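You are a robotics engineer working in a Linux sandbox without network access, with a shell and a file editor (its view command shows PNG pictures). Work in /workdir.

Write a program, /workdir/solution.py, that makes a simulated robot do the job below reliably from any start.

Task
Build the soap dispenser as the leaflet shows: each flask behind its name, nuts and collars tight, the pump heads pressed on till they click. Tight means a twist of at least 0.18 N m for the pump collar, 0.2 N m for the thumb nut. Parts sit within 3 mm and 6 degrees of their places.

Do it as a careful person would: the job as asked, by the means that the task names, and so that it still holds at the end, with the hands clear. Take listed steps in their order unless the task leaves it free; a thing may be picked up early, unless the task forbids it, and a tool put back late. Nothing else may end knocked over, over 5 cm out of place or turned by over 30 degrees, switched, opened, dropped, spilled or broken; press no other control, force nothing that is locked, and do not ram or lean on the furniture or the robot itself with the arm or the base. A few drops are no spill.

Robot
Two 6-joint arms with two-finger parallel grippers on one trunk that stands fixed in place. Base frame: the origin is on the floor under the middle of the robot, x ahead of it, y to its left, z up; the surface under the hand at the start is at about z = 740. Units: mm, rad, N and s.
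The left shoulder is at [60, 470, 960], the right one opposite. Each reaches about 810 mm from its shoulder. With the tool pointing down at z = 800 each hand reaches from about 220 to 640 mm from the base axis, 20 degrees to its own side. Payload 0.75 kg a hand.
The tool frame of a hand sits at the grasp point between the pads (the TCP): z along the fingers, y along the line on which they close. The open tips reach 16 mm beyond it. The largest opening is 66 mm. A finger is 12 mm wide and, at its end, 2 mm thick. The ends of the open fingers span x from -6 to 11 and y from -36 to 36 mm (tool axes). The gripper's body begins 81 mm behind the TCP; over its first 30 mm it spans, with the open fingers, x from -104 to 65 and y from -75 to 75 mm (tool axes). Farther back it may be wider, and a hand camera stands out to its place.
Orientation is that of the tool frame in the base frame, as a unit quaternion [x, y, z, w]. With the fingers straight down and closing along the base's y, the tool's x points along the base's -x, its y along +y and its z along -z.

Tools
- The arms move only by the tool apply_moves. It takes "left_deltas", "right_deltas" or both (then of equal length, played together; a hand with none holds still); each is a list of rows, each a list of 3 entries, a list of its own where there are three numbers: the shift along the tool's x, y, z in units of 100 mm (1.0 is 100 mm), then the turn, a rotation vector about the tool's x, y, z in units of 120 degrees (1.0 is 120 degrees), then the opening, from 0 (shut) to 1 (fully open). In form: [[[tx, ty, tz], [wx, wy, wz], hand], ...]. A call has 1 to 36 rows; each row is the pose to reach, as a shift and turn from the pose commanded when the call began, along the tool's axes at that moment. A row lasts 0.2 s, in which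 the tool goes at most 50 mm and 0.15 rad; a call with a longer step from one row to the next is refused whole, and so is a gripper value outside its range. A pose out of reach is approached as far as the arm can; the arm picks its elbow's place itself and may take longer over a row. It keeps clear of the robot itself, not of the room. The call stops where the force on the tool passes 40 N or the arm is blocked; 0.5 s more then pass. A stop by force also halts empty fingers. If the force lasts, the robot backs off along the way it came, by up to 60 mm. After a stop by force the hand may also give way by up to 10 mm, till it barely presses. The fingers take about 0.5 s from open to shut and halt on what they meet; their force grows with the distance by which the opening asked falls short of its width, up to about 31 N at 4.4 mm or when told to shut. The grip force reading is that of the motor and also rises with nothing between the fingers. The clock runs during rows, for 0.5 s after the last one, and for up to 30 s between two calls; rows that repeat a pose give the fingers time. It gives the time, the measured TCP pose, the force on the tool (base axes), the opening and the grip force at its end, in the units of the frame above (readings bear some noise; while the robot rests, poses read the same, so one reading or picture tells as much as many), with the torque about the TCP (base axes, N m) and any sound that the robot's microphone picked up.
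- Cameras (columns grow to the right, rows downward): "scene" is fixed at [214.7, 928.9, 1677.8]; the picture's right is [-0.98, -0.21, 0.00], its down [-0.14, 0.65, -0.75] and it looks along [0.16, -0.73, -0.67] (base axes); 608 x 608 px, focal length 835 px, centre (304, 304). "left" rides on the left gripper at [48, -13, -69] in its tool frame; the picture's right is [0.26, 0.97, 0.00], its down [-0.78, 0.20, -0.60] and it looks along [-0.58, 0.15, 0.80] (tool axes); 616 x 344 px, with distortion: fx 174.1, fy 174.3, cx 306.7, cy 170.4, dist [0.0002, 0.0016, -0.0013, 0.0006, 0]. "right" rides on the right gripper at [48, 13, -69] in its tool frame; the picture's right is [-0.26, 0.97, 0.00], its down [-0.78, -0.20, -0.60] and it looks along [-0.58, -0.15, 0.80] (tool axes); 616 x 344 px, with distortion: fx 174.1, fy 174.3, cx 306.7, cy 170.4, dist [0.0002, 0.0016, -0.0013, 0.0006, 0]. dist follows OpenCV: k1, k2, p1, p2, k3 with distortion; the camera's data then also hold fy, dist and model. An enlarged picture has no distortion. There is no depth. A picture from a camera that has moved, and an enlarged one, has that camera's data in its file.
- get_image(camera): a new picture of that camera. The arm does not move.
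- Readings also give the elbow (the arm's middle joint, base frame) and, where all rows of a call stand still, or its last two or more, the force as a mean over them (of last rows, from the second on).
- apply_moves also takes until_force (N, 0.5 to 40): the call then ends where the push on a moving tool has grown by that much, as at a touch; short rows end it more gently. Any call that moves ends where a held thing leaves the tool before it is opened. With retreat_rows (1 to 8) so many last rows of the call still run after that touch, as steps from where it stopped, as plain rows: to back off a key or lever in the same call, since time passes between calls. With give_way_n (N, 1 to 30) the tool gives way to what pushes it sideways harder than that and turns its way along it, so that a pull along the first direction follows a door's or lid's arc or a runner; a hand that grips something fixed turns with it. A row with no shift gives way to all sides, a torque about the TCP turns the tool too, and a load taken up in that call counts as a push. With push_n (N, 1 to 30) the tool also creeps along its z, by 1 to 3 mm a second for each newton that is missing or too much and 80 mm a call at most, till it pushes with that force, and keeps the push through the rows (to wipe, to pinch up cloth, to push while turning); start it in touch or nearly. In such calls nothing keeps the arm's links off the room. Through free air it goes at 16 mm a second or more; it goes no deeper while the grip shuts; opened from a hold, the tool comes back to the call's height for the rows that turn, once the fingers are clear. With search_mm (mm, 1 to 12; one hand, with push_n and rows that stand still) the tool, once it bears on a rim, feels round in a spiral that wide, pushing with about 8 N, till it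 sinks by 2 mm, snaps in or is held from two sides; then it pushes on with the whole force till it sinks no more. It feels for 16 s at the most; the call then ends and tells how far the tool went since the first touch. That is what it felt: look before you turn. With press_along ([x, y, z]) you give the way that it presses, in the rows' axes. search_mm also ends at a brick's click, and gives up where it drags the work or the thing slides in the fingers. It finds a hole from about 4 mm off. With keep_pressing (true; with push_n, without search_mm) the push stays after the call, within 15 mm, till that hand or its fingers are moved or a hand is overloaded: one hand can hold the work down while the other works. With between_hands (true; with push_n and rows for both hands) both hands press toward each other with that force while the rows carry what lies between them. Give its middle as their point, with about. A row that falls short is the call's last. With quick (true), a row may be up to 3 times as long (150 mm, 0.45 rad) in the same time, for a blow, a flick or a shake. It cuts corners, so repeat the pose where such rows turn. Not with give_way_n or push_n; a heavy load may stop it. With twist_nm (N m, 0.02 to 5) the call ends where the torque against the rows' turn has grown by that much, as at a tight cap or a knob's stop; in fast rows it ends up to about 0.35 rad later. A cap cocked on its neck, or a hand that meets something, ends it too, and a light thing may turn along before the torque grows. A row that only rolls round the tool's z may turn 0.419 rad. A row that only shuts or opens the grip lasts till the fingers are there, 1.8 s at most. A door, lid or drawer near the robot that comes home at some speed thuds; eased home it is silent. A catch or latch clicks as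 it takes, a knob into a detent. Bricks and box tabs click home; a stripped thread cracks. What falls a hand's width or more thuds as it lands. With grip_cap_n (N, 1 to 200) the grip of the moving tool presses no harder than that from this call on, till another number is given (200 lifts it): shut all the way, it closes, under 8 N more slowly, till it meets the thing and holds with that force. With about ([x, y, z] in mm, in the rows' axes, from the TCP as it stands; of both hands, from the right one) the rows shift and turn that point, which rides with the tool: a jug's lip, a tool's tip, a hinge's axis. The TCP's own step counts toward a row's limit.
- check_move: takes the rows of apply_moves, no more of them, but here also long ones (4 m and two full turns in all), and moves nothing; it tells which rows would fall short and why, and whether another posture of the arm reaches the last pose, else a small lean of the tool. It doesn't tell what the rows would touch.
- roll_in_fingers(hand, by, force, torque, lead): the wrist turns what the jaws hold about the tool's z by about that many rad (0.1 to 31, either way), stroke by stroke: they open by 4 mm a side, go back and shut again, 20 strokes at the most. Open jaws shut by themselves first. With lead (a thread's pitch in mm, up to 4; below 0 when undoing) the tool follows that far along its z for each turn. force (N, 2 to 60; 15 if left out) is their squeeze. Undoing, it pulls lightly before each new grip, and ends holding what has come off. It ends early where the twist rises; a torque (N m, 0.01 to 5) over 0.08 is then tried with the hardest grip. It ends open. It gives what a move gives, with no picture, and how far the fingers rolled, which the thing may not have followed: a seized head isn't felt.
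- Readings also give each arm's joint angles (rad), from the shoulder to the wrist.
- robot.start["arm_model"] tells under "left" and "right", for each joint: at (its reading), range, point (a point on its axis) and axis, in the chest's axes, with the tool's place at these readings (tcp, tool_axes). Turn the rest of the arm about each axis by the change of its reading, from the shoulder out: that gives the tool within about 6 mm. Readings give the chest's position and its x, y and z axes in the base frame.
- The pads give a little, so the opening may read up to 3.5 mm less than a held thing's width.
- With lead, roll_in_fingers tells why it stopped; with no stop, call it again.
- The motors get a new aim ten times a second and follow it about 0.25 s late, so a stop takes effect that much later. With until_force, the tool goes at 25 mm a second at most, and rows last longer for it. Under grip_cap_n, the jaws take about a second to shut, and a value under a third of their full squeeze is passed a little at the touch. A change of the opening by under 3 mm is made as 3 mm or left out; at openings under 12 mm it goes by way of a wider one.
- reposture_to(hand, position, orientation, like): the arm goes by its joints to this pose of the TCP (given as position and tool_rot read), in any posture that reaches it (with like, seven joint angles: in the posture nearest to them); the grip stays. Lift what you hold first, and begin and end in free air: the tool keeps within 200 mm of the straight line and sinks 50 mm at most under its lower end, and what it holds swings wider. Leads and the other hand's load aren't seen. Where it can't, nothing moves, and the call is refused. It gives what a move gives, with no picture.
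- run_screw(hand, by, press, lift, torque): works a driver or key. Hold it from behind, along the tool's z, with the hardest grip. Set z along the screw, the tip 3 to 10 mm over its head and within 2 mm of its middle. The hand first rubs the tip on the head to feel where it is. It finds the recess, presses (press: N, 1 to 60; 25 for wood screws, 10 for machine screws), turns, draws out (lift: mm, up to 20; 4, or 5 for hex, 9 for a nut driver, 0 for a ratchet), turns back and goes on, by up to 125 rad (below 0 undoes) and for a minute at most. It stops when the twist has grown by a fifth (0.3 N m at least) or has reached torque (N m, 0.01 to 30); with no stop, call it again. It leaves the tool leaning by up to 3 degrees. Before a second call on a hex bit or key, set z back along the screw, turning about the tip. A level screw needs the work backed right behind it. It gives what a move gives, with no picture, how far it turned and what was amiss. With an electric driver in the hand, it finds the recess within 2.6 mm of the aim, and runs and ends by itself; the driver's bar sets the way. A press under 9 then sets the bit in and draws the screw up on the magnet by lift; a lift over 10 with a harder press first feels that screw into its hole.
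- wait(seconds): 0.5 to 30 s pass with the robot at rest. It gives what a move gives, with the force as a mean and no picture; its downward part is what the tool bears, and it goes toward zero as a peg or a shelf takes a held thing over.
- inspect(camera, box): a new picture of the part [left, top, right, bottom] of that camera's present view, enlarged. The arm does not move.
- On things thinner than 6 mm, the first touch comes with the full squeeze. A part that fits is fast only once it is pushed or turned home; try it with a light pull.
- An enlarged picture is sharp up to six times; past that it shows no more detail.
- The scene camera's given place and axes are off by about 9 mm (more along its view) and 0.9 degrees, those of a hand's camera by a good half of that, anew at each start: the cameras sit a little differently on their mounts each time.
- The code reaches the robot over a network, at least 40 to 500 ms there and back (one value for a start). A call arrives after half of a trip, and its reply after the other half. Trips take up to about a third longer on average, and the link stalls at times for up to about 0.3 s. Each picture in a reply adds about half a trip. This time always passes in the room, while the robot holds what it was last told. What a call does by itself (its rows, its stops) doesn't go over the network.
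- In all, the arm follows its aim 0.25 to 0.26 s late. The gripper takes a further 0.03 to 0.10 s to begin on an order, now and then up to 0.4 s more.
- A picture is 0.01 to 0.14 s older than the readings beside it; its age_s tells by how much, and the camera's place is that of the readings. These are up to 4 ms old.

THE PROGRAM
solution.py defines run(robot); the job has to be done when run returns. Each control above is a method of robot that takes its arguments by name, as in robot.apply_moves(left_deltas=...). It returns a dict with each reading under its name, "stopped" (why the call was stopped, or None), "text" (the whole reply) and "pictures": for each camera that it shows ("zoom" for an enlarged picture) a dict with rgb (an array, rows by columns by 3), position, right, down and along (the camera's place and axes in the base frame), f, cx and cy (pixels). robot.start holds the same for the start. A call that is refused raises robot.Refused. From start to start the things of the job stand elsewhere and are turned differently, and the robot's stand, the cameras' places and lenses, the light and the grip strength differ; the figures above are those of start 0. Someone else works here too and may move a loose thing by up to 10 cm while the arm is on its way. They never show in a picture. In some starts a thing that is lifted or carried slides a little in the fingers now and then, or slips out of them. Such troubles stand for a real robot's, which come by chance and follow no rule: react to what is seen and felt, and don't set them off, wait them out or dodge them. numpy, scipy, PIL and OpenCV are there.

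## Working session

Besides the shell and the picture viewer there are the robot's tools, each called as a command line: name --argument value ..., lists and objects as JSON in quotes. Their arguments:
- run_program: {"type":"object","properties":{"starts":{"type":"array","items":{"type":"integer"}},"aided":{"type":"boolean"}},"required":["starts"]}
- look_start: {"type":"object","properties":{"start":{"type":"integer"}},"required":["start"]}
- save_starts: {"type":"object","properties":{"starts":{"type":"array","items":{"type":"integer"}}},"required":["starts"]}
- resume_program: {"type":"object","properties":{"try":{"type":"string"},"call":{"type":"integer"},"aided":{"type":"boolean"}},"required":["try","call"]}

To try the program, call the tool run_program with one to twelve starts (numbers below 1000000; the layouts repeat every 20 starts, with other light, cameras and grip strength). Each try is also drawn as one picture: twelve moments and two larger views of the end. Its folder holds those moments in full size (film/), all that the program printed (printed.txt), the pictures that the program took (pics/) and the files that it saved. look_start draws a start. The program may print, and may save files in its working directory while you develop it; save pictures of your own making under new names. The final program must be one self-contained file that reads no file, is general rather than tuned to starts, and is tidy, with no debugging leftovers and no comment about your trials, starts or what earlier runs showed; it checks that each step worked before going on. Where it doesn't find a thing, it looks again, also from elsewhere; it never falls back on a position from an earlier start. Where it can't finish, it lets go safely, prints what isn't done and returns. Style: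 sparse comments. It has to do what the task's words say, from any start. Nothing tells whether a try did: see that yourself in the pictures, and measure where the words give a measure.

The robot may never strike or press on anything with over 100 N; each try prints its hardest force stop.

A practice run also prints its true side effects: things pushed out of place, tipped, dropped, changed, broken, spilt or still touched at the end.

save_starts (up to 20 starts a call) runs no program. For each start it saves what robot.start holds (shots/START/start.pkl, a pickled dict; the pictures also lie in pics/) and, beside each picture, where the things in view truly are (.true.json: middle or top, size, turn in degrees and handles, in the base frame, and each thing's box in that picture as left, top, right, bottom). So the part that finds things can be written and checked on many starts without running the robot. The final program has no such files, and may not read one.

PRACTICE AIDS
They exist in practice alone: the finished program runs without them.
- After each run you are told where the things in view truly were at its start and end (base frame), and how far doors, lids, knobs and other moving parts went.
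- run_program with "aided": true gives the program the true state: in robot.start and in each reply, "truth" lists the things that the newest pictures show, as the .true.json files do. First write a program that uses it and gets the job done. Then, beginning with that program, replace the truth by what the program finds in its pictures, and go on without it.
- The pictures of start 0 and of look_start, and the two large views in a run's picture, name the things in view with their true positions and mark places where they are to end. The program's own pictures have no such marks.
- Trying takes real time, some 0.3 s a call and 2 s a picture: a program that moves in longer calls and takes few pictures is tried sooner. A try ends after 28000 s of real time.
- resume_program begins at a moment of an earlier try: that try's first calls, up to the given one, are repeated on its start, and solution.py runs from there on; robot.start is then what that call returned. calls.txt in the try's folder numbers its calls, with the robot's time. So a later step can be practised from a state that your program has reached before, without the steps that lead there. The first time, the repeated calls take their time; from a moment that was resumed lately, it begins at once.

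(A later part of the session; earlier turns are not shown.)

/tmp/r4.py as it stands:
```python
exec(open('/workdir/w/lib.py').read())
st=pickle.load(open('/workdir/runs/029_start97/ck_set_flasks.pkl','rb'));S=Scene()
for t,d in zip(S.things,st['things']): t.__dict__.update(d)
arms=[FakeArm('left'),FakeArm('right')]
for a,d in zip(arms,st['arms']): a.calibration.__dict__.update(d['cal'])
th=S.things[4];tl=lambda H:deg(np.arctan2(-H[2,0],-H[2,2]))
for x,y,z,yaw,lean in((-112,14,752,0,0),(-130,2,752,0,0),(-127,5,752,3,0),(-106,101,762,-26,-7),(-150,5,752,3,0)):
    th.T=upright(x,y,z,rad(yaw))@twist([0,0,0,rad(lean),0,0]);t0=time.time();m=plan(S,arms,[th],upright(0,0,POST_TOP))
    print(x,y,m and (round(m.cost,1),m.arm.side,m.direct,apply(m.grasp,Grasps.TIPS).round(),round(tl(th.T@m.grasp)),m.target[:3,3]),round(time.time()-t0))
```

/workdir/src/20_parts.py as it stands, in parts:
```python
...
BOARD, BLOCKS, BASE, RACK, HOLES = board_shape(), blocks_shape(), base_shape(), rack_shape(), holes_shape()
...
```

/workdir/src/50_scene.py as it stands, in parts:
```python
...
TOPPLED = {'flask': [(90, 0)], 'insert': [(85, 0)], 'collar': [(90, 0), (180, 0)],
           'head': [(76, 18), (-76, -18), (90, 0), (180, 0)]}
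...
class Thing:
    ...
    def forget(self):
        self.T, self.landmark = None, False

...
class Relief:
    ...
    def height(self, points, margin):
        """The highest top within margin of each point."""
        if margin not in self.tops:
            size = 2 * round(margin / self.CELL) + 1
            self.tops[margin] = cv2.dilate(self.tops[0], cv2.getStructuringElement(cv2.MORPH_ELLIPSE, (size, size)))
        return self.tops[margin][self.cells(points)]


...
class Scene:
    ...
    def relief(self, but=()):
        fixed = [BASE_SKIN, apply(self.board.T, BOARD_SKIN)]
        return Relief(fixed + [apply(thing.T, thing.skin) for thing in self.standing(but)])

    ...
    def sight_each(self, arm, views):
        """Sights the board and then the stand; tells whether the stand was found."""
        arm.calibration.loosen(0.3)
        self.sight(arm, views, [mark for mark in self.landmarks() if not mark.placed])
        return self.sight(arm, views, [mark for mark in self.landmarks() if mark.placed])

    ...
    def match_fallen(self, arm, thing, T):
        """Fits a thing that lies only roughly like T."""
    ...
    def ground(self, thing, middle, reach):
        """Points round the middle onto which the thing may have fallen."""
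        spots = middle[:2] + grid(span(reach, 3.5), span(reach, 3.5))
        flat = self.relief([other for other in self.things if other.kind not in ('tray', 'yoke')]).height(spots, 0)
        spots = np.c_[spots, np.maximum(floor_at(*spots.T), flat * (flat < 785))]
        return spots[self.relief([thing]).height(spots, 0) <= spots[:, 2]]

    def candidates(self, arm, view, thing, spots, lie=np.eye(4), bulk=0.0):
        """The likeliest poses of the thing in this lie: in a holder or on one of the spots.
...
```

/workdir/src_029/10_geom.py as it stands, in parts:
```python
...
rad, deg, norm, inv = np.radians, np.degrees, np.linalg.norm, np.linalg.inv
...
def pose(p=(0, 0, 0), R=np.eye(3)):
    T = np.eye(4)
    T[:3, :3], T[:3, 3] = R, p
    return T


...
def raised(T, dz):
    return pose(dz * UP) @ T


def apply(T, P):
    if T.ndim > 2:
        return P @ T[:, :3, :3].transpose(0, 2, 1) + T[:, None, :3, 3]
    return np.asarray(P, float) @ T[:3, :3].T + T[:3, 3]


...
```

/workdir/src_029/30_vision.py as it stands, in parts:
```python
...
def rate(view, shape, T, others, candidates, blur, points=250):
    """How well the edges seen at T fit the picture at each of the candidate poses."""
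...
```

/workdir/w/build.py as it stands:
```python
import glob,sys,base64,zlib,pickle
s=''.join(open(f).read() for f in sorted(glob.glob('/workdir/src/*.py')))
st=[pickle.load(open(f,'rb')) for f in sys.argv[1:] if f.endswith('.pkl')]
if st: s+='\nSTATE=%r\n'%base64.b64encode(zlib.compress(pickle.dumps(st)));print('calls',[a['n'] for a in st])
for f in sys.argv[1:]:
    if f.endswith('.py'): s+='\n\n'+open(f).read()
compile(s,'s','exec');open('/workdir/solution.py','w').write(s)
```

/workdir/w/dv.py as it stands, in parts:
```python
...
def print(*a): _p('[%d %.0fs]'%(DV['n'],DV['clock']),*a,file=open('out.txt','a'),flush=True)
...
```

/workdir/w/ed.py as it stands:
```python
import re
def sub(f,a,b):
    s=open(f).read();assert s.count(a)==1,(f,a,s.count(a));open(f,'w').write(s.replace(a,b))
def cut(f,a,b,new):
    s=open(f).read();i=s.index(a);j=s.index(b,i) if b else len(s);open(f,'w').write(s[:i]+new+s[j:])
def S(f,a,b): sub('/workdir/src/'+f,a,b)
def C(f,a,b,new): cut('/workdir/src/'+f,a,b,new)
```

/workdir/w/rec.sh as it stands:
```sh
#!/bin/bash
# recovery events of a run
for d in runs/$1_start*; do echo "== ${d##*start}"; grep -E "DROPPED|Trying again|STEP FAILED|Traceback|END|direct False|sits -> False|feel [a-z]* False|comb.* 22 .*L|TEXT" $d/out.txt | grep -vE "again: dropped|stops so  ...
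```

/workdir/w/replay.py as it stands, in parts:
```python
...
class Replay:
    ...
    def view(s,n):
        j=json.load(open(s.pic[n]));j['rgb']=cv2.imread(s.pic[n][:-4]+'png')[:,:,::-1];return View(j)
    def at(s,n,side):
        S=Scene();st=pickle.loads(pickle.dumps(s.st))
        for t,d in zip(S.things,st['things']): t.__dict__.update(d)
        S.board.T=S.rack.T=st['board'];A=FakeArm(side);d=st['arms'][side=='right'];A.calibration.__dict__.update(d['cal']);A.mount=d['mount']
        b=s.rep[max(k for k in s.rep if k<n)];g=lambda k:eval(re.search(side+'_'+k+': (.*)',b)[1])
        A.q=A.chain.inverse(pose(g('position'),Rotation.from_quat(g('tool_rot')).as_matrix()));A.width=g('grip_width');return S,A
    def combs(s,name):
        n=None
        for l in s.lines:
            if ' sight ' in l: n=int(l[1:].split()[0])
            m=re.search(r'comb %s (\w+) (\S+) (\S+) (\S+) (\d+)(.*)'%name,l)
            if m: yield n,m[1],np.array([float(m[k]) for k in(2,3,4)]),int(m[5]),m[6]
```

```bash
cd /workdir && cat > /tmp/p3.py <<'EOF'
exec(open('/workdir/w/ed.py').read())
S('50_scene.py',"# How a fallen part lies, or leans on something: its turn","# How a toppled part lies: its turn")
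S('50_scene.py',"LEANING = {'yoke': [(45, 90)]}\n","")
C('50_scene.py',"        self.lies = [np.eye(4)] +","    def forget","""        self.lies = [np.eye(4)]
        for angles in TOPPLED.get(kind, ()):
            T = pose(R=Rotation.from_euler('XZ', rad(angles)).as_matrix()) @ pose(-self.middle)
            self.lies.append(raised(T, -apply(T, self.skin)[:, 2].min()))

""")
S('50_scene.py',"""abs(lie[2, 2]) < 0.9 else thing.period
        shape = HOLES if thing.kind == 'yoke' else thing.shape
""","""abs(lie[2, 2]) < 0.5 else thing.period
        shapes = [thing.shape] + [HOLES] * (thing.kind == 'yoke')
""")
S('50_scene.py',"score = rate(view, shape, C[len(C) // 2], [], C, 1.3, 90) +","score = sum(rate(view, shape, C[len(C) // 2], [], C, 1.3, 90) for shape in shapes) +")
S('70_work.py',"""        fits = [scene.match_fallen(arm, thing, T)
                for lie in thing.lies + thing.leans for T in scene.candidates(arm, view, thing, spots, lie, 0.3)]
""","""        fits = [scene.match_fallen(arm, thing, T) for lie in thing.lies for T in scene.candidates(arm, view, thing, spots, lie, 0.3)]
""")
EOF
python3 /tmp/p3.py; cat > /tmp/y1.py <<'EOF'
exec(open('/workdir/w/replay.py').read())
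for run in sys.argv[1:]:
    R=Replay('/workdir/runs/'+run);k=0
    for n,side,spot,reach,old in R.combs('yoke'):
        if abs(spot[1])>100 or spot[0]<-200 or reach<100: continue
        k+=1
        if k>3: break
        S,A=R.at(n,side);th=S.things[4];th.forget();V=[R.view(n-1),R.view(n)];S.sight_each(A,V)
        C=S.candidates(A,V[0],th,S.ground(th,spot,reach),np.eye(4),0.3)
        print(run,n,side,reach,'OLD',old[:30],'NEW',*[T[:3,3].round().astype(int) for T in C[1:]],flush=True)
EOF
(python3 /tmp/y1.py 031_start57 030_start58 031_start63 031_start61 > /tmp/a.txt 2>&1 &  python3 /tmp/y1.py 031_start59 030_start59 030_start60 031_start60 > /tmp/b.txt 2>&1; wait); cat /tmp/a.txt /tmp/b.txt | sed 's/  */ /g'
```

```text
031_start57 240 right 200 OLD 0.99/642 -55.8 -11.1 783.8 L0 NEW [-45 -6 770] [-45 -6 770] [-45 -68 770]
031_start57 306 left 200 OLD 0.67/408 -260.1 -121.0 753.0 NEW [-101 -2 752] [-101 -2 752] [-101 58 752]
031_start57 328 right 200 OLD 0.64/394 -258.4 112.1 748.9 L NEW [-101 2 752] [-101 -58 752] [-101 2 752]
030_start58 258 left 200 OLD 0.80/533 -127.6 5.3 754.8 L0 NEW [-129 6 752] [-129 65 752] [-126 6 752]
030_start58 344 right 200 OLD 0.85/570 -111.6 -25.2 760.3 L NEW [-112 -26 752] [-108 -26 752] [-112 -86 752]
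031_start63 235 left 200 OLD 0.99/588 -52.6 26.6 784.1 L0 NEW [-45 23 770] [-42 26 770] [-34 86 764]
031_start63 251 left 200 OLD 0.99/589 -53.3 26.5 784.5 L0 NEW [-45 23 770] [-42 26 770] [-45 -36 770]
031_start63 267 left 200 OLD 0.99/594 -52.9 26.6 784.2 L0 NEW [-45 23 770] [-45 23 770] [-34 86 764]
031_start61 224 left 200 OLD 0.98/605 -51.6 7.6 784.0 L0 | NEW [-42 6 770] [-42 6 770] [-42 65 770]
031_start61 240 left 200 OLD 0.99/603 -51.4 7.4 783.8 L0 | NEW [-42 6 770] [-42 6 770] [-42 65 770]
031_start61 256 left 200 OLD 0.99/605 -51.3 7.2 784.0 L0 | NEW [-42 6 770] [-42 6 770] [-42 65 770]
031_start59 286 left 200 OLD 0.88/617 -132.4 24.3 754.3 L0 NEW [-132 23 752] [-132 23 752] [-132 -36 752]
031_start59 318 left 200 OLD 0.66/396 -259.2 -120.9 751.4 NEW [-45 -2 770] [-42 -2 770] [-42 58 770]
031_start59 340 right 200 OLD 0.71/465 -259.3 114.7 752.9 L NEW [-45 5 770] [-42 5 770] [-38 -54 764]
030_start59 258 right 200 OLD 0.66/440 -259.5 127.2 752.5 L NEW [-104 -23 752] [-101 -23 752] [-101 -86 752]
030_start59 273 left 200 OLD 0.68/424 -258.7 -118.0 752.4 NEW [-104 34 752] [-101 -26 752] [-104 34 752]
030_start60 262 left 200 OLD 0.78/499 -123.8 30.6 761.0 L1 NEW [-122 30 752] [-129 90 752] [-112 -30 752]
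030_start60 277 right 200 OLD 0.82/529 -123.1 30.4 760.7 L1 NEW [-122 33 752] [-115 -26 752] [-132 92 752]
030_start60 310 right 200 OLD 1.00/638 -71.8 3.7 784.1 L0 | NEW [-62 5 770] [-62 8 770] [-62 -54 770]
031_start60 236 left 200 OLD 0.98/637 -49.4 9.4 783.1 L1 NEW [-42 9 770] [-42 6 770] [-42 -54 770]
031_start60 252 left 200 OLD 0.98/626 -49.0 9.4 782.8 L1 | NEW [-42 6 770] [-42 9 770] [-42 -54 770]
031_start60 268 left 200 OLD 0.64/373 -259.2 -128.2 750.3 NEW [-42 6 770] [-38 6 768] [-42 -54 770]
```

```bash
cd /workdir && sed -i 's/^for x,y,z,yaw,lean in(.*/for x,y,z,yaw,lean in((-49,9,782,0,0),(-52,26,782,-3,0),(-59,4,782,0,0),(-69,4,782,0,0),(-112,14,752,0,0),(-130,2,752,0,0),(-106,101,762,-26,-7),(-150,5,752,3,0),(-150,200,752,80,0),(60,0,752,0,0)):/' /tmp/r4.py && python3 /tmp/r4.py
```

```text
-49 9 (np.float64(5.9), 'left', False, array([ 0., 30., -0.]), 23, array([-205.3,    0. ,  764. ])) 1
-52 26 (np.float64(5.2), 'left', False, array([  0., -30.,  -0.]), -22, array([-205.3,    0. ,  764. ])) 1
-59 4 (np.float64(5.1), 'left', False, array([ 0., 30., -0.]), 23, array([-205.3,    0. ,  764. ])) 1
-69 4 (np.float64(7.2), 'left', False, array([ 0., 30., -0.]), 7, array([-205.3,    0. ,  764. ])) 1
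-112 14 (np.float64(10.1), 'left', False, array([ 0., 30., -0.]), -7, array([-205.3,    0. ,  764. ])) 1
-130 2 (np.float64(10.1), 'left', False, array([ 0., 30., -0.]), 7, array([-205.3,    0. ,  764. ])) 1
-106 101 (np.float64(4.7), 'left', False, array([  0., -30.,  -0.]), -7, array([-205.3,    0. ,  764. ])) 1
-150 5 (np.float64(10.7), 'left', True, array([ 0.,  0., -0.]), 44, array([  0. ,   0. , 854.1])) 0
-150 200 (np.float64(9.3), 'left', True, array([ 0.,  0., -0.]), 44, array([  0. ,   0. , 854.1])) 0
60 0 None 0
```

```bash
cd /workdir && echo "EXP='D';DV['cap']=950" > w/xb.py; python3 w/build.py w/dv.py w/e9.py w/xb.py
```

```text
(no output)
```

run_program --starts '[56,60,61,63,64,65]'

```text
start 56: the program ran to its end; ended at 595 s after 418 calls; force stops 0; side effects: none; picture: runs/032_start56/film.png
truly, at the start (base frame, mm): shampoo flask middle [444.0, 199.0, 809.0], turned 55.0 degrees; pump insert middle [528.0, -177.0, 821.0], turned -89.0 degrees; body wash flask middle [514.0, 263.0, 809.0], turned -88.0 degrees; pump insert middle [529.0, -232.0, 821.0], turned -89.0 degrees; lotion flask middle [423.0, 301.0, 809.0], turned -82.0 degrees; pump insert middle [530.0, -287.0, 821.0], turned -89.0 degrees; locking yoke middle [284.0, 8.0, 766.0], turned -89.0 degrees; drip tray middle [319.0, 249.0, 761.0], turned -89.0 degrees; pump collar middle [442.0, -169.0, 760.0], turned -89.0 degrees; pump head middle [362.0, -170.0, 763.0], turned -89.0 degrees; pump collar middle [441.0, -248.0, 760.0], turned -177.0 degrees; pump head middle [363.0, -233.0, 763.0], turned -89.0 degrees; pump collar middle [445.0, -295.0, 760.0], turned -89.0 degrees; pump head middle [364.0, -296.0, 763.0], turned -89.0 degrees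; thumb nut middle [288.0, -192.0, 758.0], turned -89.0 degrees; thumb nut middle [289.0, -262.0, 758.0], turned -89.0 degrees
truly, at the end (base frame, mm): shampoo flask middle [487.0, 71.0, 821.0], turned -89.0 degrees; pump insert middle [528.0, -177.0, 821.0], turned -89.0 degrees; body wash flask middle [489.0, 12.0, 821.0], turned -89.0 degrees; pump insert middle [529.0, -232.0, 821.0], turned -89.0 degrees; lotion flask middle [490.0, -48.0, 821.0], turned 91.0 degrees; pump insert middle [530.0, -287.0, 821.0], turned -89.0 degrees; locking yoke middle [416.0, 5.0, 784.0], turned 91.0 degrees; drip tray middle [429.0, 12.0, 773.0], turned 91.0 degrees; pump collar middle [442.0, -169.0, 760.0], turned -89.0 degrees; pump head middle [362.0, -170.0, 763.0], turned -89.0 degrees; pump collar middle [441.0, -248.0, 760.0], turned -177.0 degrees; pump head middle [363.0, -233.0, 763.0], turned -89.0 degrees; pump collar middle [445.0, -295.0, 760.0], turned -89.0 degrees; pump head middle [364.0, -296.0, 763.0], turned -89.0 degrees; thumb nut middle [288.0, -192.0, 758.0], turned -89.0 degrees; thumb nut middle [289.0, -262.0, 758.0], turned -89.0 degrees

start 60: the program ran to its end; ended at 558 s after 387 calls; force stops 0; side effects: none; picture: runs/032_start60/film.png
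truly, at the start (base frame, mm): shampoo flask middle [415.0, 245.0, 809.0], turned -93.0 degrees; pump insert middle [525.0, -141.0, 821.0], turned -88.0 degrees; body wash flask middle [503.0, 299.0, 809.0], turned -87.0 degrees; pump insert middle [527.0, -196.0, 821.0], turned -88.0 degrees; lotion flask middle [400.0, 317.0, 809.0], turned -16.0 degrees; pump insert middle [529.0, -251.0, 821.0], turned -88.0 degrees; locking yoke middle [278.0, 40.0, 766.0], turned -88.0 degrees; drip tray middle [309.0, 281.0, 761.0], turned -88.0 degrees; pump collar middle [440.0, -134.0, 760.0], turned -88.0 degrees; pump head middle [359.0, -137.0, 763.0], turned -88.0 degrees; pump collar middle [442.0, -197.0, 760.0], turned -88.0 degrees; pump head middle [361.0, -200.0, 763.0], turned -88.0 degrees; pump collar middle [444.0, -260.0, 760.0], turned -88.0 degrees; pump head middle [364.0, -263.0, 763.0], turned -88.0 degrees; thumb nut middle [286.0, -160.0, 758.0], turned -88.0 degrees; thumb nut middle [288.0, -230.0, 758.0], turned -88.0 degrees
truly, at the end (base frame, mm): shampoo flask middle [481.0, 107.0, 821.0], turned 92.0 degrees; pump insert middle [525.0, -141.0, 821.0], turned -88.0 degrees; body wash flask middle [483.0, 47.0, 821.0], turned -87.0 degrees; pump insert middle [527.0, -196.0, 821.0], turned -88.0 degrees; lotion flask middle [485.0, -12.0, 821.0], turned 93.0 degrees; locking yoke middle [484.0, 47.0, 857.0], turned 92.0 degrees; drip tray middle [424.0, 45.0, 773.0], turned -89.0 degrees; pump collar middle [440.0, -134.0, 760.0], turned -88.0 degrees; pump head middle [359.0, -137.0, 763.0], turned -88.0 degrees; pump collar middle [442.0, -197.0, 760.0], turned -88.0 degrees; pump head middle [361.0, -200.0, 763.0], turned -88.0 degrees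; pump collar middle [445.0, -260.0, 760.0], turned -88.0 degrees; pump head middle [364.0, -263.0, 763.0], turned -88.0 degrees; thumb nut middle [288.0, -230.0, 758.0], turned -88.0 degrees

start 61: the program ran to its end; ended at 610 s after 376 calls; force stops 0; side effects: none; picture: runs/032_start61/film.png
truly, at the start (base frame, mm): shampoo flask middle [497.0, 306.0, 809.0], turned -96.0 degrees; pump insert middle [584.0, -85.0, 821.0], turned -91.0 degrees; body wash flask middle [588.0, 355.0, 809.0], turned -90.0 degrees; pump insert middle [583.0, -140.0, 821.0], turned -91.0 degrees; lotion flask middle [499.0, 396.0, 809.0], turned -84.0 degrees; pump insert middle [582.0, -195.0, 821.0], turned -91.0 degrees; locking yoke middle [348.0, 109.0, 766.0], turned -91.0 degrees; drip tray middle [365.0, 331.0, 761.0], turned 44.0 degrees; pump collar middle [499.0, -74.0, 760.0], turned -91.0 degrees; pump head middle [419.0, -72.0, 763.0], turned -91.0 degrees; pump collar middle [498.0, -137.0, 760.0], turned -91.0 degrees; pump head middle [417.0, -135.0, 763.0], turned -91.0 degrees; pump collar middle [497.0, -200.0, 760.0], turned -91.0 degrees; pump head middle [416.0, -198.0, 763.0], turned -91.0 degrees; thumb nut middle [324.0, -86.0, 758.0], turned -178.0 degrees; thumb nut middle [342.0, -160.0, 758.0], turned -91.0 degrees
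truly, at the end (base frame, mm): shampoo flask middle [554.0, 165.0, 821.0], turned -2.0 degrees; pump insert middle [584.0, -85.0, 821.0], turned -91.0 degrees; body wash flask middle [553.0, 105.0, 821.0], turned -91.0 degrees; pump insert middle [583.0, -140.0, 821.0], turned -91.0 degrees; lotion flask middle [553.0, 45.0, 821.0], turned -1.0 degrees; pump insert middle [582.0, -195.0, 821.0], turned -91.0 degrees; locking yoke middle [554.0, 105.0, 857.0], turned -91.0 degrees; drip tray middle [494.0, 106.0, 773.0], turned 88.0 degrees; pump collar middle [499.0, -74.0, 760.0], turned -91.0 degrees; pump head middle [419.0, -72.0, 763.0], turned -91.0 degrees; pump collar middle [498.0, -137.0, 760.0], turned -91.0 degrees; pump head middle [417.0, -135.0, 763.0], turned -91.0 degrees; pump collar middle [497.0, -200.0, 760.0], turned -91.0 degrees; pump head middle [416.0, -198.0, 763.0], turned -91.0 degrees; thumb nut middle [324.0, -86.0, 758.0], turned -178.0 degrees; thumb nut middle [343.0, -161.0, 758.0], turned -91.0 degrees

start 63: the program ran to its end; ended at 753 s after 425 calls; force stops 0; side effects: none; picture: runs/032_start63/film.png
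truly, at the start (base frame, mm): shampoo flask middle [492.0, 290.0, 809.0], turned -54.0 degrees; pump insert middle [571.0, -89.0, 821.0], turned -89.0 degrees; body wash flask middle [562.0, 351.0, 809.0], turned -88.0 degrees; pump insert middle [572.0, -144.0, 821.0], turned -89.0 degrees; lotion flask middle [465.0, 371.0, 809.0], turned 136.0 degrees; pump insert middle [572.0, -199.0, 821.0], turned -89.0 degrees; locking yoke middle [329.0, 98.0, 766.0], turned -89.0 degrees; drip tray middle [328.0, 323.0, 761.0], turned -53.0 degrees; pump collar middle [490.0, -68.0, 760.0], turned 23.0 degrees; pump head middle [419.0, -80.0, 763.0], turned -62.0 degrees; pump collar middle [487.0, -143.0, 760.0], turned -89.0 degrees; pump head middle [429.0, -142.0, 763.0], turned -157.0 degrees; pump collar middle [487.0, -206.0, 760.0], turned -89.0 degrees; pump head middle [427.0, -218.0, 763.0], turned -26.0 degrees; thumb nut middle [339.0, -93.0, 758.0], turned 34.0 degrees; thumb nut middle [351.0, -167.0, 758.0], turned -175.0 degrees
truly, at the end (base frame, mm): shampoo flask middle [534.0, 160.0, 821.0], turned -179.0 degrees; pump insert middle [571.0, -89.0, 821.0], turned -89.0 degrees; body wash flask middle [535.0, 100.0, 821.0], turned -89.0 degrees; pump insert middle [572.0, -144.0, 821.0], turned -89.0 degrees; lotion flask middle [535.0, 40.0, 821.0], turned 0.0 degrees; pump insert middle [572.0, -199.0, 821.0], turned -89.0 degrees; locking yoke middle [535.0, 100.0, 857.0], turned -89.0 degrees; drip tray middle [475.0, 101.0, 773.0], turned 91.0 degrees; pump collar middle [490.0, -68.0, 760.0], turned 23.0 degrees; pump head middle [419.0, -80.0, 763.0], turned -62.0 degrees; pump collar middle [487.0, -143.0, 760.0], turned -89.0 degrees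; pump head middle [429.0, -142.0, 763.0], turned -157.0 degrees; pump collar middle [487.0, -206.0, 760.0], turned -89.0 degrees; pump head middle [428.0, -218.0, 763.0], turned -26.0 degrees; thumb nut middle [339.0, -93.0, 758.0], turned 34.0 degrees; thumb nut middle [351.0, -167.0, 758.0], turned -175.0 degrees

start 64: the program ran to its end; ended at 566 s after 393 calls; force stops 0; side effects: none; picture: runs/032_start64/film.png
truly, at the start (base frame, mm): shampoo flask middle [457.0, 222.0, 809.0], turned -92.0 degrees; pump insert middle [571.0, -163.0, 821.0], turned -87.0 degrees; body wash flask middle [544.0, 276.0, 809.0], turned -86.0 degrees; pump insert middle [574.0, -218.0, 821.0], turned -87.0 degrees; lotion flask middle [465.0, 301.0, 809.0], turned 12.0 degrees; pump insert middle [577.0, -273.0, 821.0], turned -87.0 degrees; locking yoke middle [322.0, 15.0, 766.0], turned -87.0 degrees; drip tray middle [374.0, 204.0, 761.0], turned 92.0 degrees; pump collar middle [486.0, -157.0, 760.0], turned -87.0 degrees; pump head middle [405.0, -161.0, 763.0], turned -87.0 degrees; pump collar middle [471.0, -217.0, 760.0], turned -26.0 degrees; pump head middle [408.0, -224.0, 763.0], turned -87.0 degrees; pump collar middle [492.0, -283.0, 760.0], turned -87.0 degrees; pump head middle [411.0, -287.0, 763.0], turned -87.0 degrees; thumb nut middle [332.0, -185.0, 758.0], turned -87.0 degrees; thumb nut middle [335.0, -255.0, 758.0], turned -87.0 degrees
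truly, at the end (base frame, mm): shampoo flask middle [525.0, 84.0, 821.0], turned 3.0 degrees; pump insert middle [571.0, -163.0, 821.0], turned -87.0 degrees; body wash flask middle [527.0, 24.0, 821.0], turned -87.0 degrees; pump insert middle [574.0, -218.0, 821.0], turned -87.0 degrees; lotion flask middle [530.0, -35.0, 821.0], turned 93.0 degrees; pump insert middle [577.0, -273.0, 821.0], turned -87.0 degrees; locking yoke middle [528.0, 25.0, 857.0], turned -87.0 degrees; drip tray middle [468.0, 22.0, 773.0], turned -87.0 degrees; pump collar middle [486.0, -157.0, 760.0], turned -87.0 degrees; pump head middle [405.0, -161.0, 763.0], turned -87.0 degrees; pump collar middle [471.0, -217.0, 760.0], turned -26.0 degrees; pump head middle [408.0, -224.0, 763.0], turned -87.0 degrees; pump collar middle [492.0, -283.0, 760.0], turned -87.0 degrees; pump head middle [411.0, -287.0, 763.0], turned -87.0 degrees; thumb nut middle [332.0, -185.0, 758.0], turned -87.0 degrees; thumb nut middle [335.0, -255.0, 758.0], turned -87.0 degrees

start 65: the program ran to its end; ended at 578 s after 440 calls; force stops 0; side effects: none; picture: runs/032_start65/film.png
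truly, at the start (base frame, mm): shampoo flask middle [526.0, 183.0, 809.0], turned -100.0 degrees; pump insert middle [590.0, -213.0, 821.0], turned -95.0 degrees; body wash flask middle [620.0, 226.0, 809.0], turned -94.0 degrees; pump insert middle [586.0, -268.0, 821.0], turned -95.0 degrees; lotion flask middle [549.0, 283.0, 809.0], turned -118.0 degrees; pump insert middle [581.0, -323.0, 821.0], turned -95.0 degrees; locking yoke middle [366.0, -5.0, 766.0], turned -95.0 degrees; drip tray middle [425.0, 231.0, 761.0], turned -95.0 degrees; pump collar middle [506.0, -196.0, 760.0], turned -95.0 degrees; pump head middle [425.0, -190.0, 763.0], turned -95.0 degrees; pump collar middle [501.0, -259.0, 760.0], turned -95.0 degrees; pump head middle [421.0, -253.0, 763.0], turned -95.0 degrees; pump collar middle [496.0, -322.0, 760.0], turned -95.0 degrees; pump head middle [416.0, -316.0, 763.0], turned -95.0 degrees; thumb nut middle [369.0, -194.0, 758.0], turned 92.0 degrees; thumb nut middle [356.0, -271.0, 758.0], turned -99.0 degrees
truly, at the end (base frame, mm): shampoo flask middle [575.0, 39.0, 821.0], turned 176.0 degrees; pump insert middle [590.0, -213.0, 821.0], turned -95.0 degrees; body wash flask middle [570.0, -21.0, 821.0], turned 176.0 degrees; pump insert middle [586.0, -268.0, 821.0], turned -95.0 degrees; lotion flask middle [565.0, -81.0, 821.0], turned 176.0 degrees; locking yoke middle [569.0, -20.0, 857.0], turned -95.0 degrees; drip tray middle [511.0, -17.0, 773.0], turned 85.0 degrees; pump collar middle [506.0, -196.0, 760.0], turned -95.0 degrees; pump head middle [426.0, -190.0, 763.0], turned -95.0 degrees; pump collar middle [501.0, -259.0, 760.0], turned -95.0 degrees; pump head middle [421.0, -253.0, 763.0], turned -95.0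 degrees; pump collar middle [496.0, -322.0, 760.0], turned -95.0 degrees; pump head middle [416.0, -316.0, 763.0], turned -95.0 degrees; thumb nut middle [369.0, -194.0, 758.0], turned 92.0 degrees; thumb nut middle [356.0, -271.0, 758.0], turned -99.0 degrees
```

```bash
cd /workdir; w/rec.sh 032 110 22 | grep -v "feel nut"
```

```text
== 56
[251s] DROPPED yoke -56 -16 908.6
[287s] comb 1.00/673 -70 -16 784 L0
[287s] yoke left cost 6  tilt 7 az -3 at -70 -16 782.3
[349s] DROPPED yoke -73 -6 907.2
[381s] comb 0.99/678 -73 -5 784 L0
[381s] Trying again: no hand can take the yoke
[424s] comb 0.98/671 -73 -5 784 L0
[424s] Trying again: no hand can take the yoke
[457s] comb 0.99/677 -74 -5 784 L0
[457s] Trying again: no hand can take the yoke
[489s] comb 0.99/675 -73 -5 784 L0
[489s] Trying again: no hand can take the yoke
[521s] comb 0.99/674 -73 -5 784 L0
[521s] Trying again: no hand can take the yoke
[553s] comb 0.98/673 -74 -5 784 L0
[553s] Trying again: no hand can take the yoke
[584s] comb 0.99/677 -73 -5 784 L0
[584s] Trying again: no hand can take the yoke
[584s] STEP FAILED the yoke did not go into its place
[595s] END real 940 moves 364 pics 217
== 60
[283s] DROPPED yoke -46 -22 908.4
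[323s] comb 0.98/675 -52 -20 784 L0
[323s] yoke left cost 5  tilt 23 az 2 at -52 -20 781.6
[402s] DROPPED yoke -39 11 908.6
[442s] comb 0.94/594 -99 13 768 L37
[442s] yoke left cost 5  tilt 30 az -1 at -97 13 766.5
[558s] END real 839 moves 457 pics 145
== 61
[290s] DROPPED yoke -67 -6 909.6
[325s] comb 1.00/687 -68 -6 784 L0
[325s] yoke left cost 6  tilt 7 az 0 at -68 -6 781.6
[410s] DROPPED yoke -17 19 908.5
[468s] comb 0.90/607 -112 20 761 L12
[468s] yoke left cost 4  tilt -5 az 175 at -112 20 759.4
[610s] END real 893 moves 507 pics 145
== 63
[287s] DROPPED yoke -106 -14 907.9
[333s] comb 0.93/581 -107 -14 760 L23
[333s] yoke left cost 4  tilt -16 az -180 at -106 -14 757.8
[387s]    stopped in row 4 (left hand): the held thing left the tool; the commanded pose is now the measured o
[387s]  left arm was stopped: stopped in row 4 (left hand): the held thing left the tool; the commanded pose i
[444s] comb 0.95/551 -122 -12 754 L0
[444s] yoke left cost 10  tilt 7 az 175 at -122 -12 752.2
[504s]    stopped in row 1 (left hand): the held thing left the tool; the commanded pose is now the measured o
[504s]  left arm was stopped: stopped in row 1 (left hand): the held thing left the tool; the commanded pose i
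[564s] comb 0.99/674 -204 -1 767 L0
[600s] DROPPED yoke -58 -26 908.9
[637s] comb 1.00/574 -58 -27 784 L0
[637s] yoke left cost 4  tilt 7 az 0 at -58 -27 781.9
[753s] END real 1069 moves 535 pics 193
== 64
[217s] DROPPED yoke -93 11 909.7
[262s] comb 0.90/569 -98 13 769 L38
[262s] yoke right cost 5  tilt 31 az -1 at -96 13 767.3
[344s] DROPPED yoke -86 2 909.5
[446s] comb 0.90/581 -124 1 753 L0
[446s] yoke left cost 10  tilt 7 az -180 at -124 1 751.2
[566s] END real 960 moves 478 pics 145
== 65
[40s] tray left cost 4  tilt 20 az 90 at -165 240 752.0
[89s] sits -> False tray 2 -2 3 -0 1 -0.1
[242s] lotion left cost 2  tilt 30 az 7 at -44 301 752.0
[360s] DROPPED yoke -38 -31 909.0
[394s] comb 0.99/569 -71 -32 784 L0
[394s] yoke right cost 7  tilt 23 az 79 at -71 -32 781.7
[453s] DROPPED yoke -37 -30 909.9
[486s] comb 0.99/568 -58 -31 784 L0
[486s] yoke right cost 5  tilt -22 az 178 at -58 -31 782.1
[578s] END real 849 moves 539 pics 139
```

```bash
cd /workdir && grep -n -B7 "stopped in row" runs/032_start63/out.txt | grep -v sight | cut -c1-170 | head -30; grep -h "feel yoke" runs/032_start6*/out.txt | cut -c1-200
```

```text
138-[247 372s]   match yoke 0.96/605 -0.9 0.0 1.3 -0.3 5.5 -0.0 @ -105.7 -15.0 757.8
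141-[250 376s]   match yoke 0.98/574 -0.2 0.3 -0.2 -0.1 0.1 -0.0 @ -106.7 -15.4 758.9
142-[255 382s] reach_for -> None 0.3 0.4 1.0
143-[257 385s] take -> None width 32.9
144:[258 387s]    TEXT stopped in row 4 (left hand): the held thing left the tool; the commanded pose is now the measured one
145:[258 387s] Trying again: the left arm was stopped: stopped in row 4 (left hand): the held thing left the tool; the commanded pose is now the measured one
--
164-[291 492s]   match yoke 0.92/474 -0.0 0.4 0.1 0.7 -1.1 0.3 @ -204.8 -0.9 816.6
167-[294 496s]   match yoke 0.94/486 0.0 -0.0 0.0 -0.0 0.1 -0.0 @ -203.6 -0.2 808.1
168-[296 499s]   pose err 1.4 0.8 39.4 -0.3 -0.5 -0.0 az -180
169:[300 504s]    TEXT stopped in row 1 (left hand): the held thing left the tool; the commanded pose is now the measured one
170-[300 504s]   feel yoke None |2.0 -0.5 29.7 f1|0.3 -0.5 17.3 f2|0.4 -1.0 9.8 f3 rot -0.6 -0.6 -0.2
171:[300 504s] Trying again: the left arm was stopped: stopped in row 1 (left hand): the held thing left the tool; the commanded pose is now the measured one
[278 367s]   feel yoke True |2.3 -1.3 31.9 f2|0.9 -0.5 19.0 f1|-0.1 -0.7 10.6 f2|-0.4 -0.5 5.9 f2|-0.7 -0.2 3.2 f1|-0.4 -0.2 1.6 f3|-0.6 -0.4 1.2 f4|-0.7 -0.5 1.1 f8 rot -0.5 -0.7 0.3
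[345 508s]   feel yoke True |1.6 0.3 29.6 f2|1.7 0.2 16.8 f2|1.7 0.3 9.4 f0|1.7 0.5 5.6 f2|1.5 0.3 4.7 f5|1.0 0.3 2.9 f7|0.9 0.2 2.5 f9|0.4 -0.0 0.7 f10|0.4 -0.1 0.7 f12|0.5 -0.2 0.7 f17 rot -0.3 -0.9
[381 549s]   feel yoke True |-0.5 -0.7 34.3 f1|0.3 -0.5 29.5 f2|-0.1 -0.3 26.7 f1|-0.1 -0.3 25.4 f1|0.7 -0.3 23.0 f2|0.7 0.1 20.9 f2|-0.2 0.8 18.2 f2|-0.0 0.6 15.6 f2|0.5 0.2 9.6 f2|0.3 0.1 5.0 f2|0.4
[263 368s]   feel yoke True |0.1 0.5 30.7 f2|0.9 -0.2 17.7 f2|0.8 -0.1 10.7 f1|0.8 -0.2 6.4 f1|-0.1 0.0 4.3 f2|-0.3 0.2 1.8 f3|-0.3 0.0 0.6 f4|-0.3 0.0 0.2 f9|-0.3 -0.1 0.2 f13 rot 0.5 0.7 0.3
[329 537s]   feel yoke True |1.8 -0.5 32.4 f1|-0.7 -1.2 20.4 f1|-0.5 -1.4 10.2 f1|-1.3 -0.6 5.8 f2|-1.6 -0.2 2.9 f1|-1.7 -0.3 1.1 f4|-1.7 -0.2 0.2 f6|-1.6 -0.2 0.0 f9|-1.5 -0.3 -0.0 f12 rot 0.6 0.4 0.
[370 600s]   feel yoke True |-2.4 0.6 27.9 f0|-0.6 -0.2 25.3 f-1|-0.4 -0.1 25.3 f-1|0.3 -0.2 23.9 f-0|1.0 -0.4 22.1 f0|2.1 -1.0 22.2 f1|1.7 -0.8 19.5 f2|0.1 0.5 14.0 f0|-0.2 0.2 9.6 f1|-0.3 0.6 6.1 f1
[300 504s]   feel yoke None |2.0 -0.5 29.7 f1|0.3 -0.5 17.3 f2|0.4 -1.0 9.8 f3 rot -0.6 -0.6 -0.2
[379 685s]   feel yoke True |1.4 1.2 29.2 f1|0.8 -0.6 17.9 f0|1.7 -2.2 11.1 f1|0.9 -1.9 6.3 f2|0.4 -0.9 3.8 f2|-0.2 -0.2 1.3 f1|-0.2 -0.2 1.0 f4|-0.1 -0.3 -0.4 f5|-0.1 -0.3 -0.4 f7|0.0 -0.3 -0.4 f11 r
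[419 744s]   feel yoke True |-0.0 -0.5 32.8 f2|-0.4 -0.1 28.6 f2|-0.4 0.1 24.9 f2|0.6 -0.5 23.9 f2|0.6 -0.2 21.7 f2|0.2 0.2 19.3 f1|0.3 0.2 17.1 f2|0.2 0.2 14.5 f2|0.3 0.1 8.4 f1|0.3 0.1 4.3 f2|-0.1 0
[270 319s]   feel yoke True |1.5 0.9 29.2 f1|0.8 0.0 17.4 f1|0.8 0.4 9.9 f1|-0.4 0.3 5.1 f2|-0.5 0.1 3.0 f2|-0.4 0.3 0.9 f4|-0.1 0.2 0.4 f5|-0.1 0.3 0.4 f9 rot -0.2 0.4 -0.3
[347 508s]   feel yoke True |2.7 -0.3 30.6 f1|1.5 0.2 18.4 f1|0.7 -0.2 9.8 f1|0.1 -0.3 5.3 f2|-0.6 -0.2 3.0 f3|-0.6 -0.1 2.1 f4|-0.6 -0.3 1.1 f5|-0.6 -0.4 1.1 f9|-0.4 -0.5 1.2 f11 rot 0.7 0.5 -0.1
[387 558s]   feel yoke True |0.4 -0.0 32.3 f1|1.7 -0.9 31.3 f2|1.1 -0.5 27.1 f2|0.3 0.7 22.7 f1|0.4 0.6 22.2 f1|1.2 0.3 21.1 f2|0.8 0.7 17.4 f2|0.8 0.1 16.9 f2|1.2 -0.0 16.8 f2|1.0 0.3 13.6 f3|0.9 0.4
[333 430s]   feel yoke True |1.4 -0.1 29.0 f2|2.0 -0.3 18.1 f2|1.7 -0.7 9.3 f2|2.0 -0.1 5.4 f2|0.6 -0.8 3.8 f2|-0.8 -0.8 0.1 f2|-0.5 -0.8 -0.9 f4|-0.4 -0.8 -0.9 f11|-0.3 -0.6 -0.7 f15 rot 0.3 0.3 -0.2
[395 523s]   feel yoke True |2.2 -0.6 29.8 f1|1.6 -1.3 17.7 f1|1.1 -2.7 8.2 f2|-0.1 -3.3 2.4 f1|0.6 -0.3 1.5 f2|1.1 0.5 1.3 f4|1.2 1.4 0.8 f4|1.2 2.2 0.7 f5|1.4 2.3 0.5 f9 rot 0.1 -1.2 -0.4
[434 568s]   feel yoke True |-0.3 1.2 33.7 f2|0.5 0.4 29.4 f2|0.0 -0.1 25.3 f1|0.1 -0.1 24.1 f2|0.0 -0.3 22.3 f2|-0.2 -0.5 19.0 f2|0.2 -0.7 16.9 f2|0.3 -1.1 15.5 f1|1.2 -0.2 11.4 f3|1.0 0.5 6.5 f3|1.1
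```

```bash
cd /workdir && cat > /tmp/p4.py <<'EOF'
exec(open('/workdir/w/ed.py').read())
S('60_plan.py',"""    for margin, penalty in ((1.5, np.inf), (3, 3.0), (6, 1.5), (9, 0.8), (15, 0.4)):
""","""    cost[np.any(points[..., 2] + 3 * tips < relief.height(points, 1.5), axis=1)] = np.inf
    for margin, penalty in ((1.5, 6.0), (3, 3.0), (6, 1.5), (9, 0.8), (15, 0.4)):
""")
EOF
python3 /tmp/p4.py; sed -i 's/^for x,y,z,yaw,lean in(.*/for x,y,z,yaw,lean in((-73,-5,782,0,0),(-77,0,781,0,0),(-45,0,781,0,0),(-85,0,775,0,0)):/' /tmp/r4.py && python3 /tmp/r4.py; python3 w/build.py && timeout 500 python3 w/mock.py 3 | tail -3; python3 w/build.py w/dv.py
```

```text
-73 -5 (np.float64(16.1), 'left', False, array([ 0., 30., -0.]), -7, array([-205.3,    0. ,  764. ])) 1
-77 0 (np.float64(13.6), 'right', False, array([  0., -60.,  -0.]), 53, array([-205.3,    0. ,  764. ])) 1
-45 0 (np.float64(7.4), 'left', False, array([ 0., 30., -0.]), 23, array([-205.3,    0. ,  764. ])) 1
-85 0 (np.float64(9.5), 'left', False, array([ 0., 60., -0.]), -22, array([-205.3,    0. ,  764. ])) 1
The soap dispenser is built.
sim 1203 s, cpu 35 s
```

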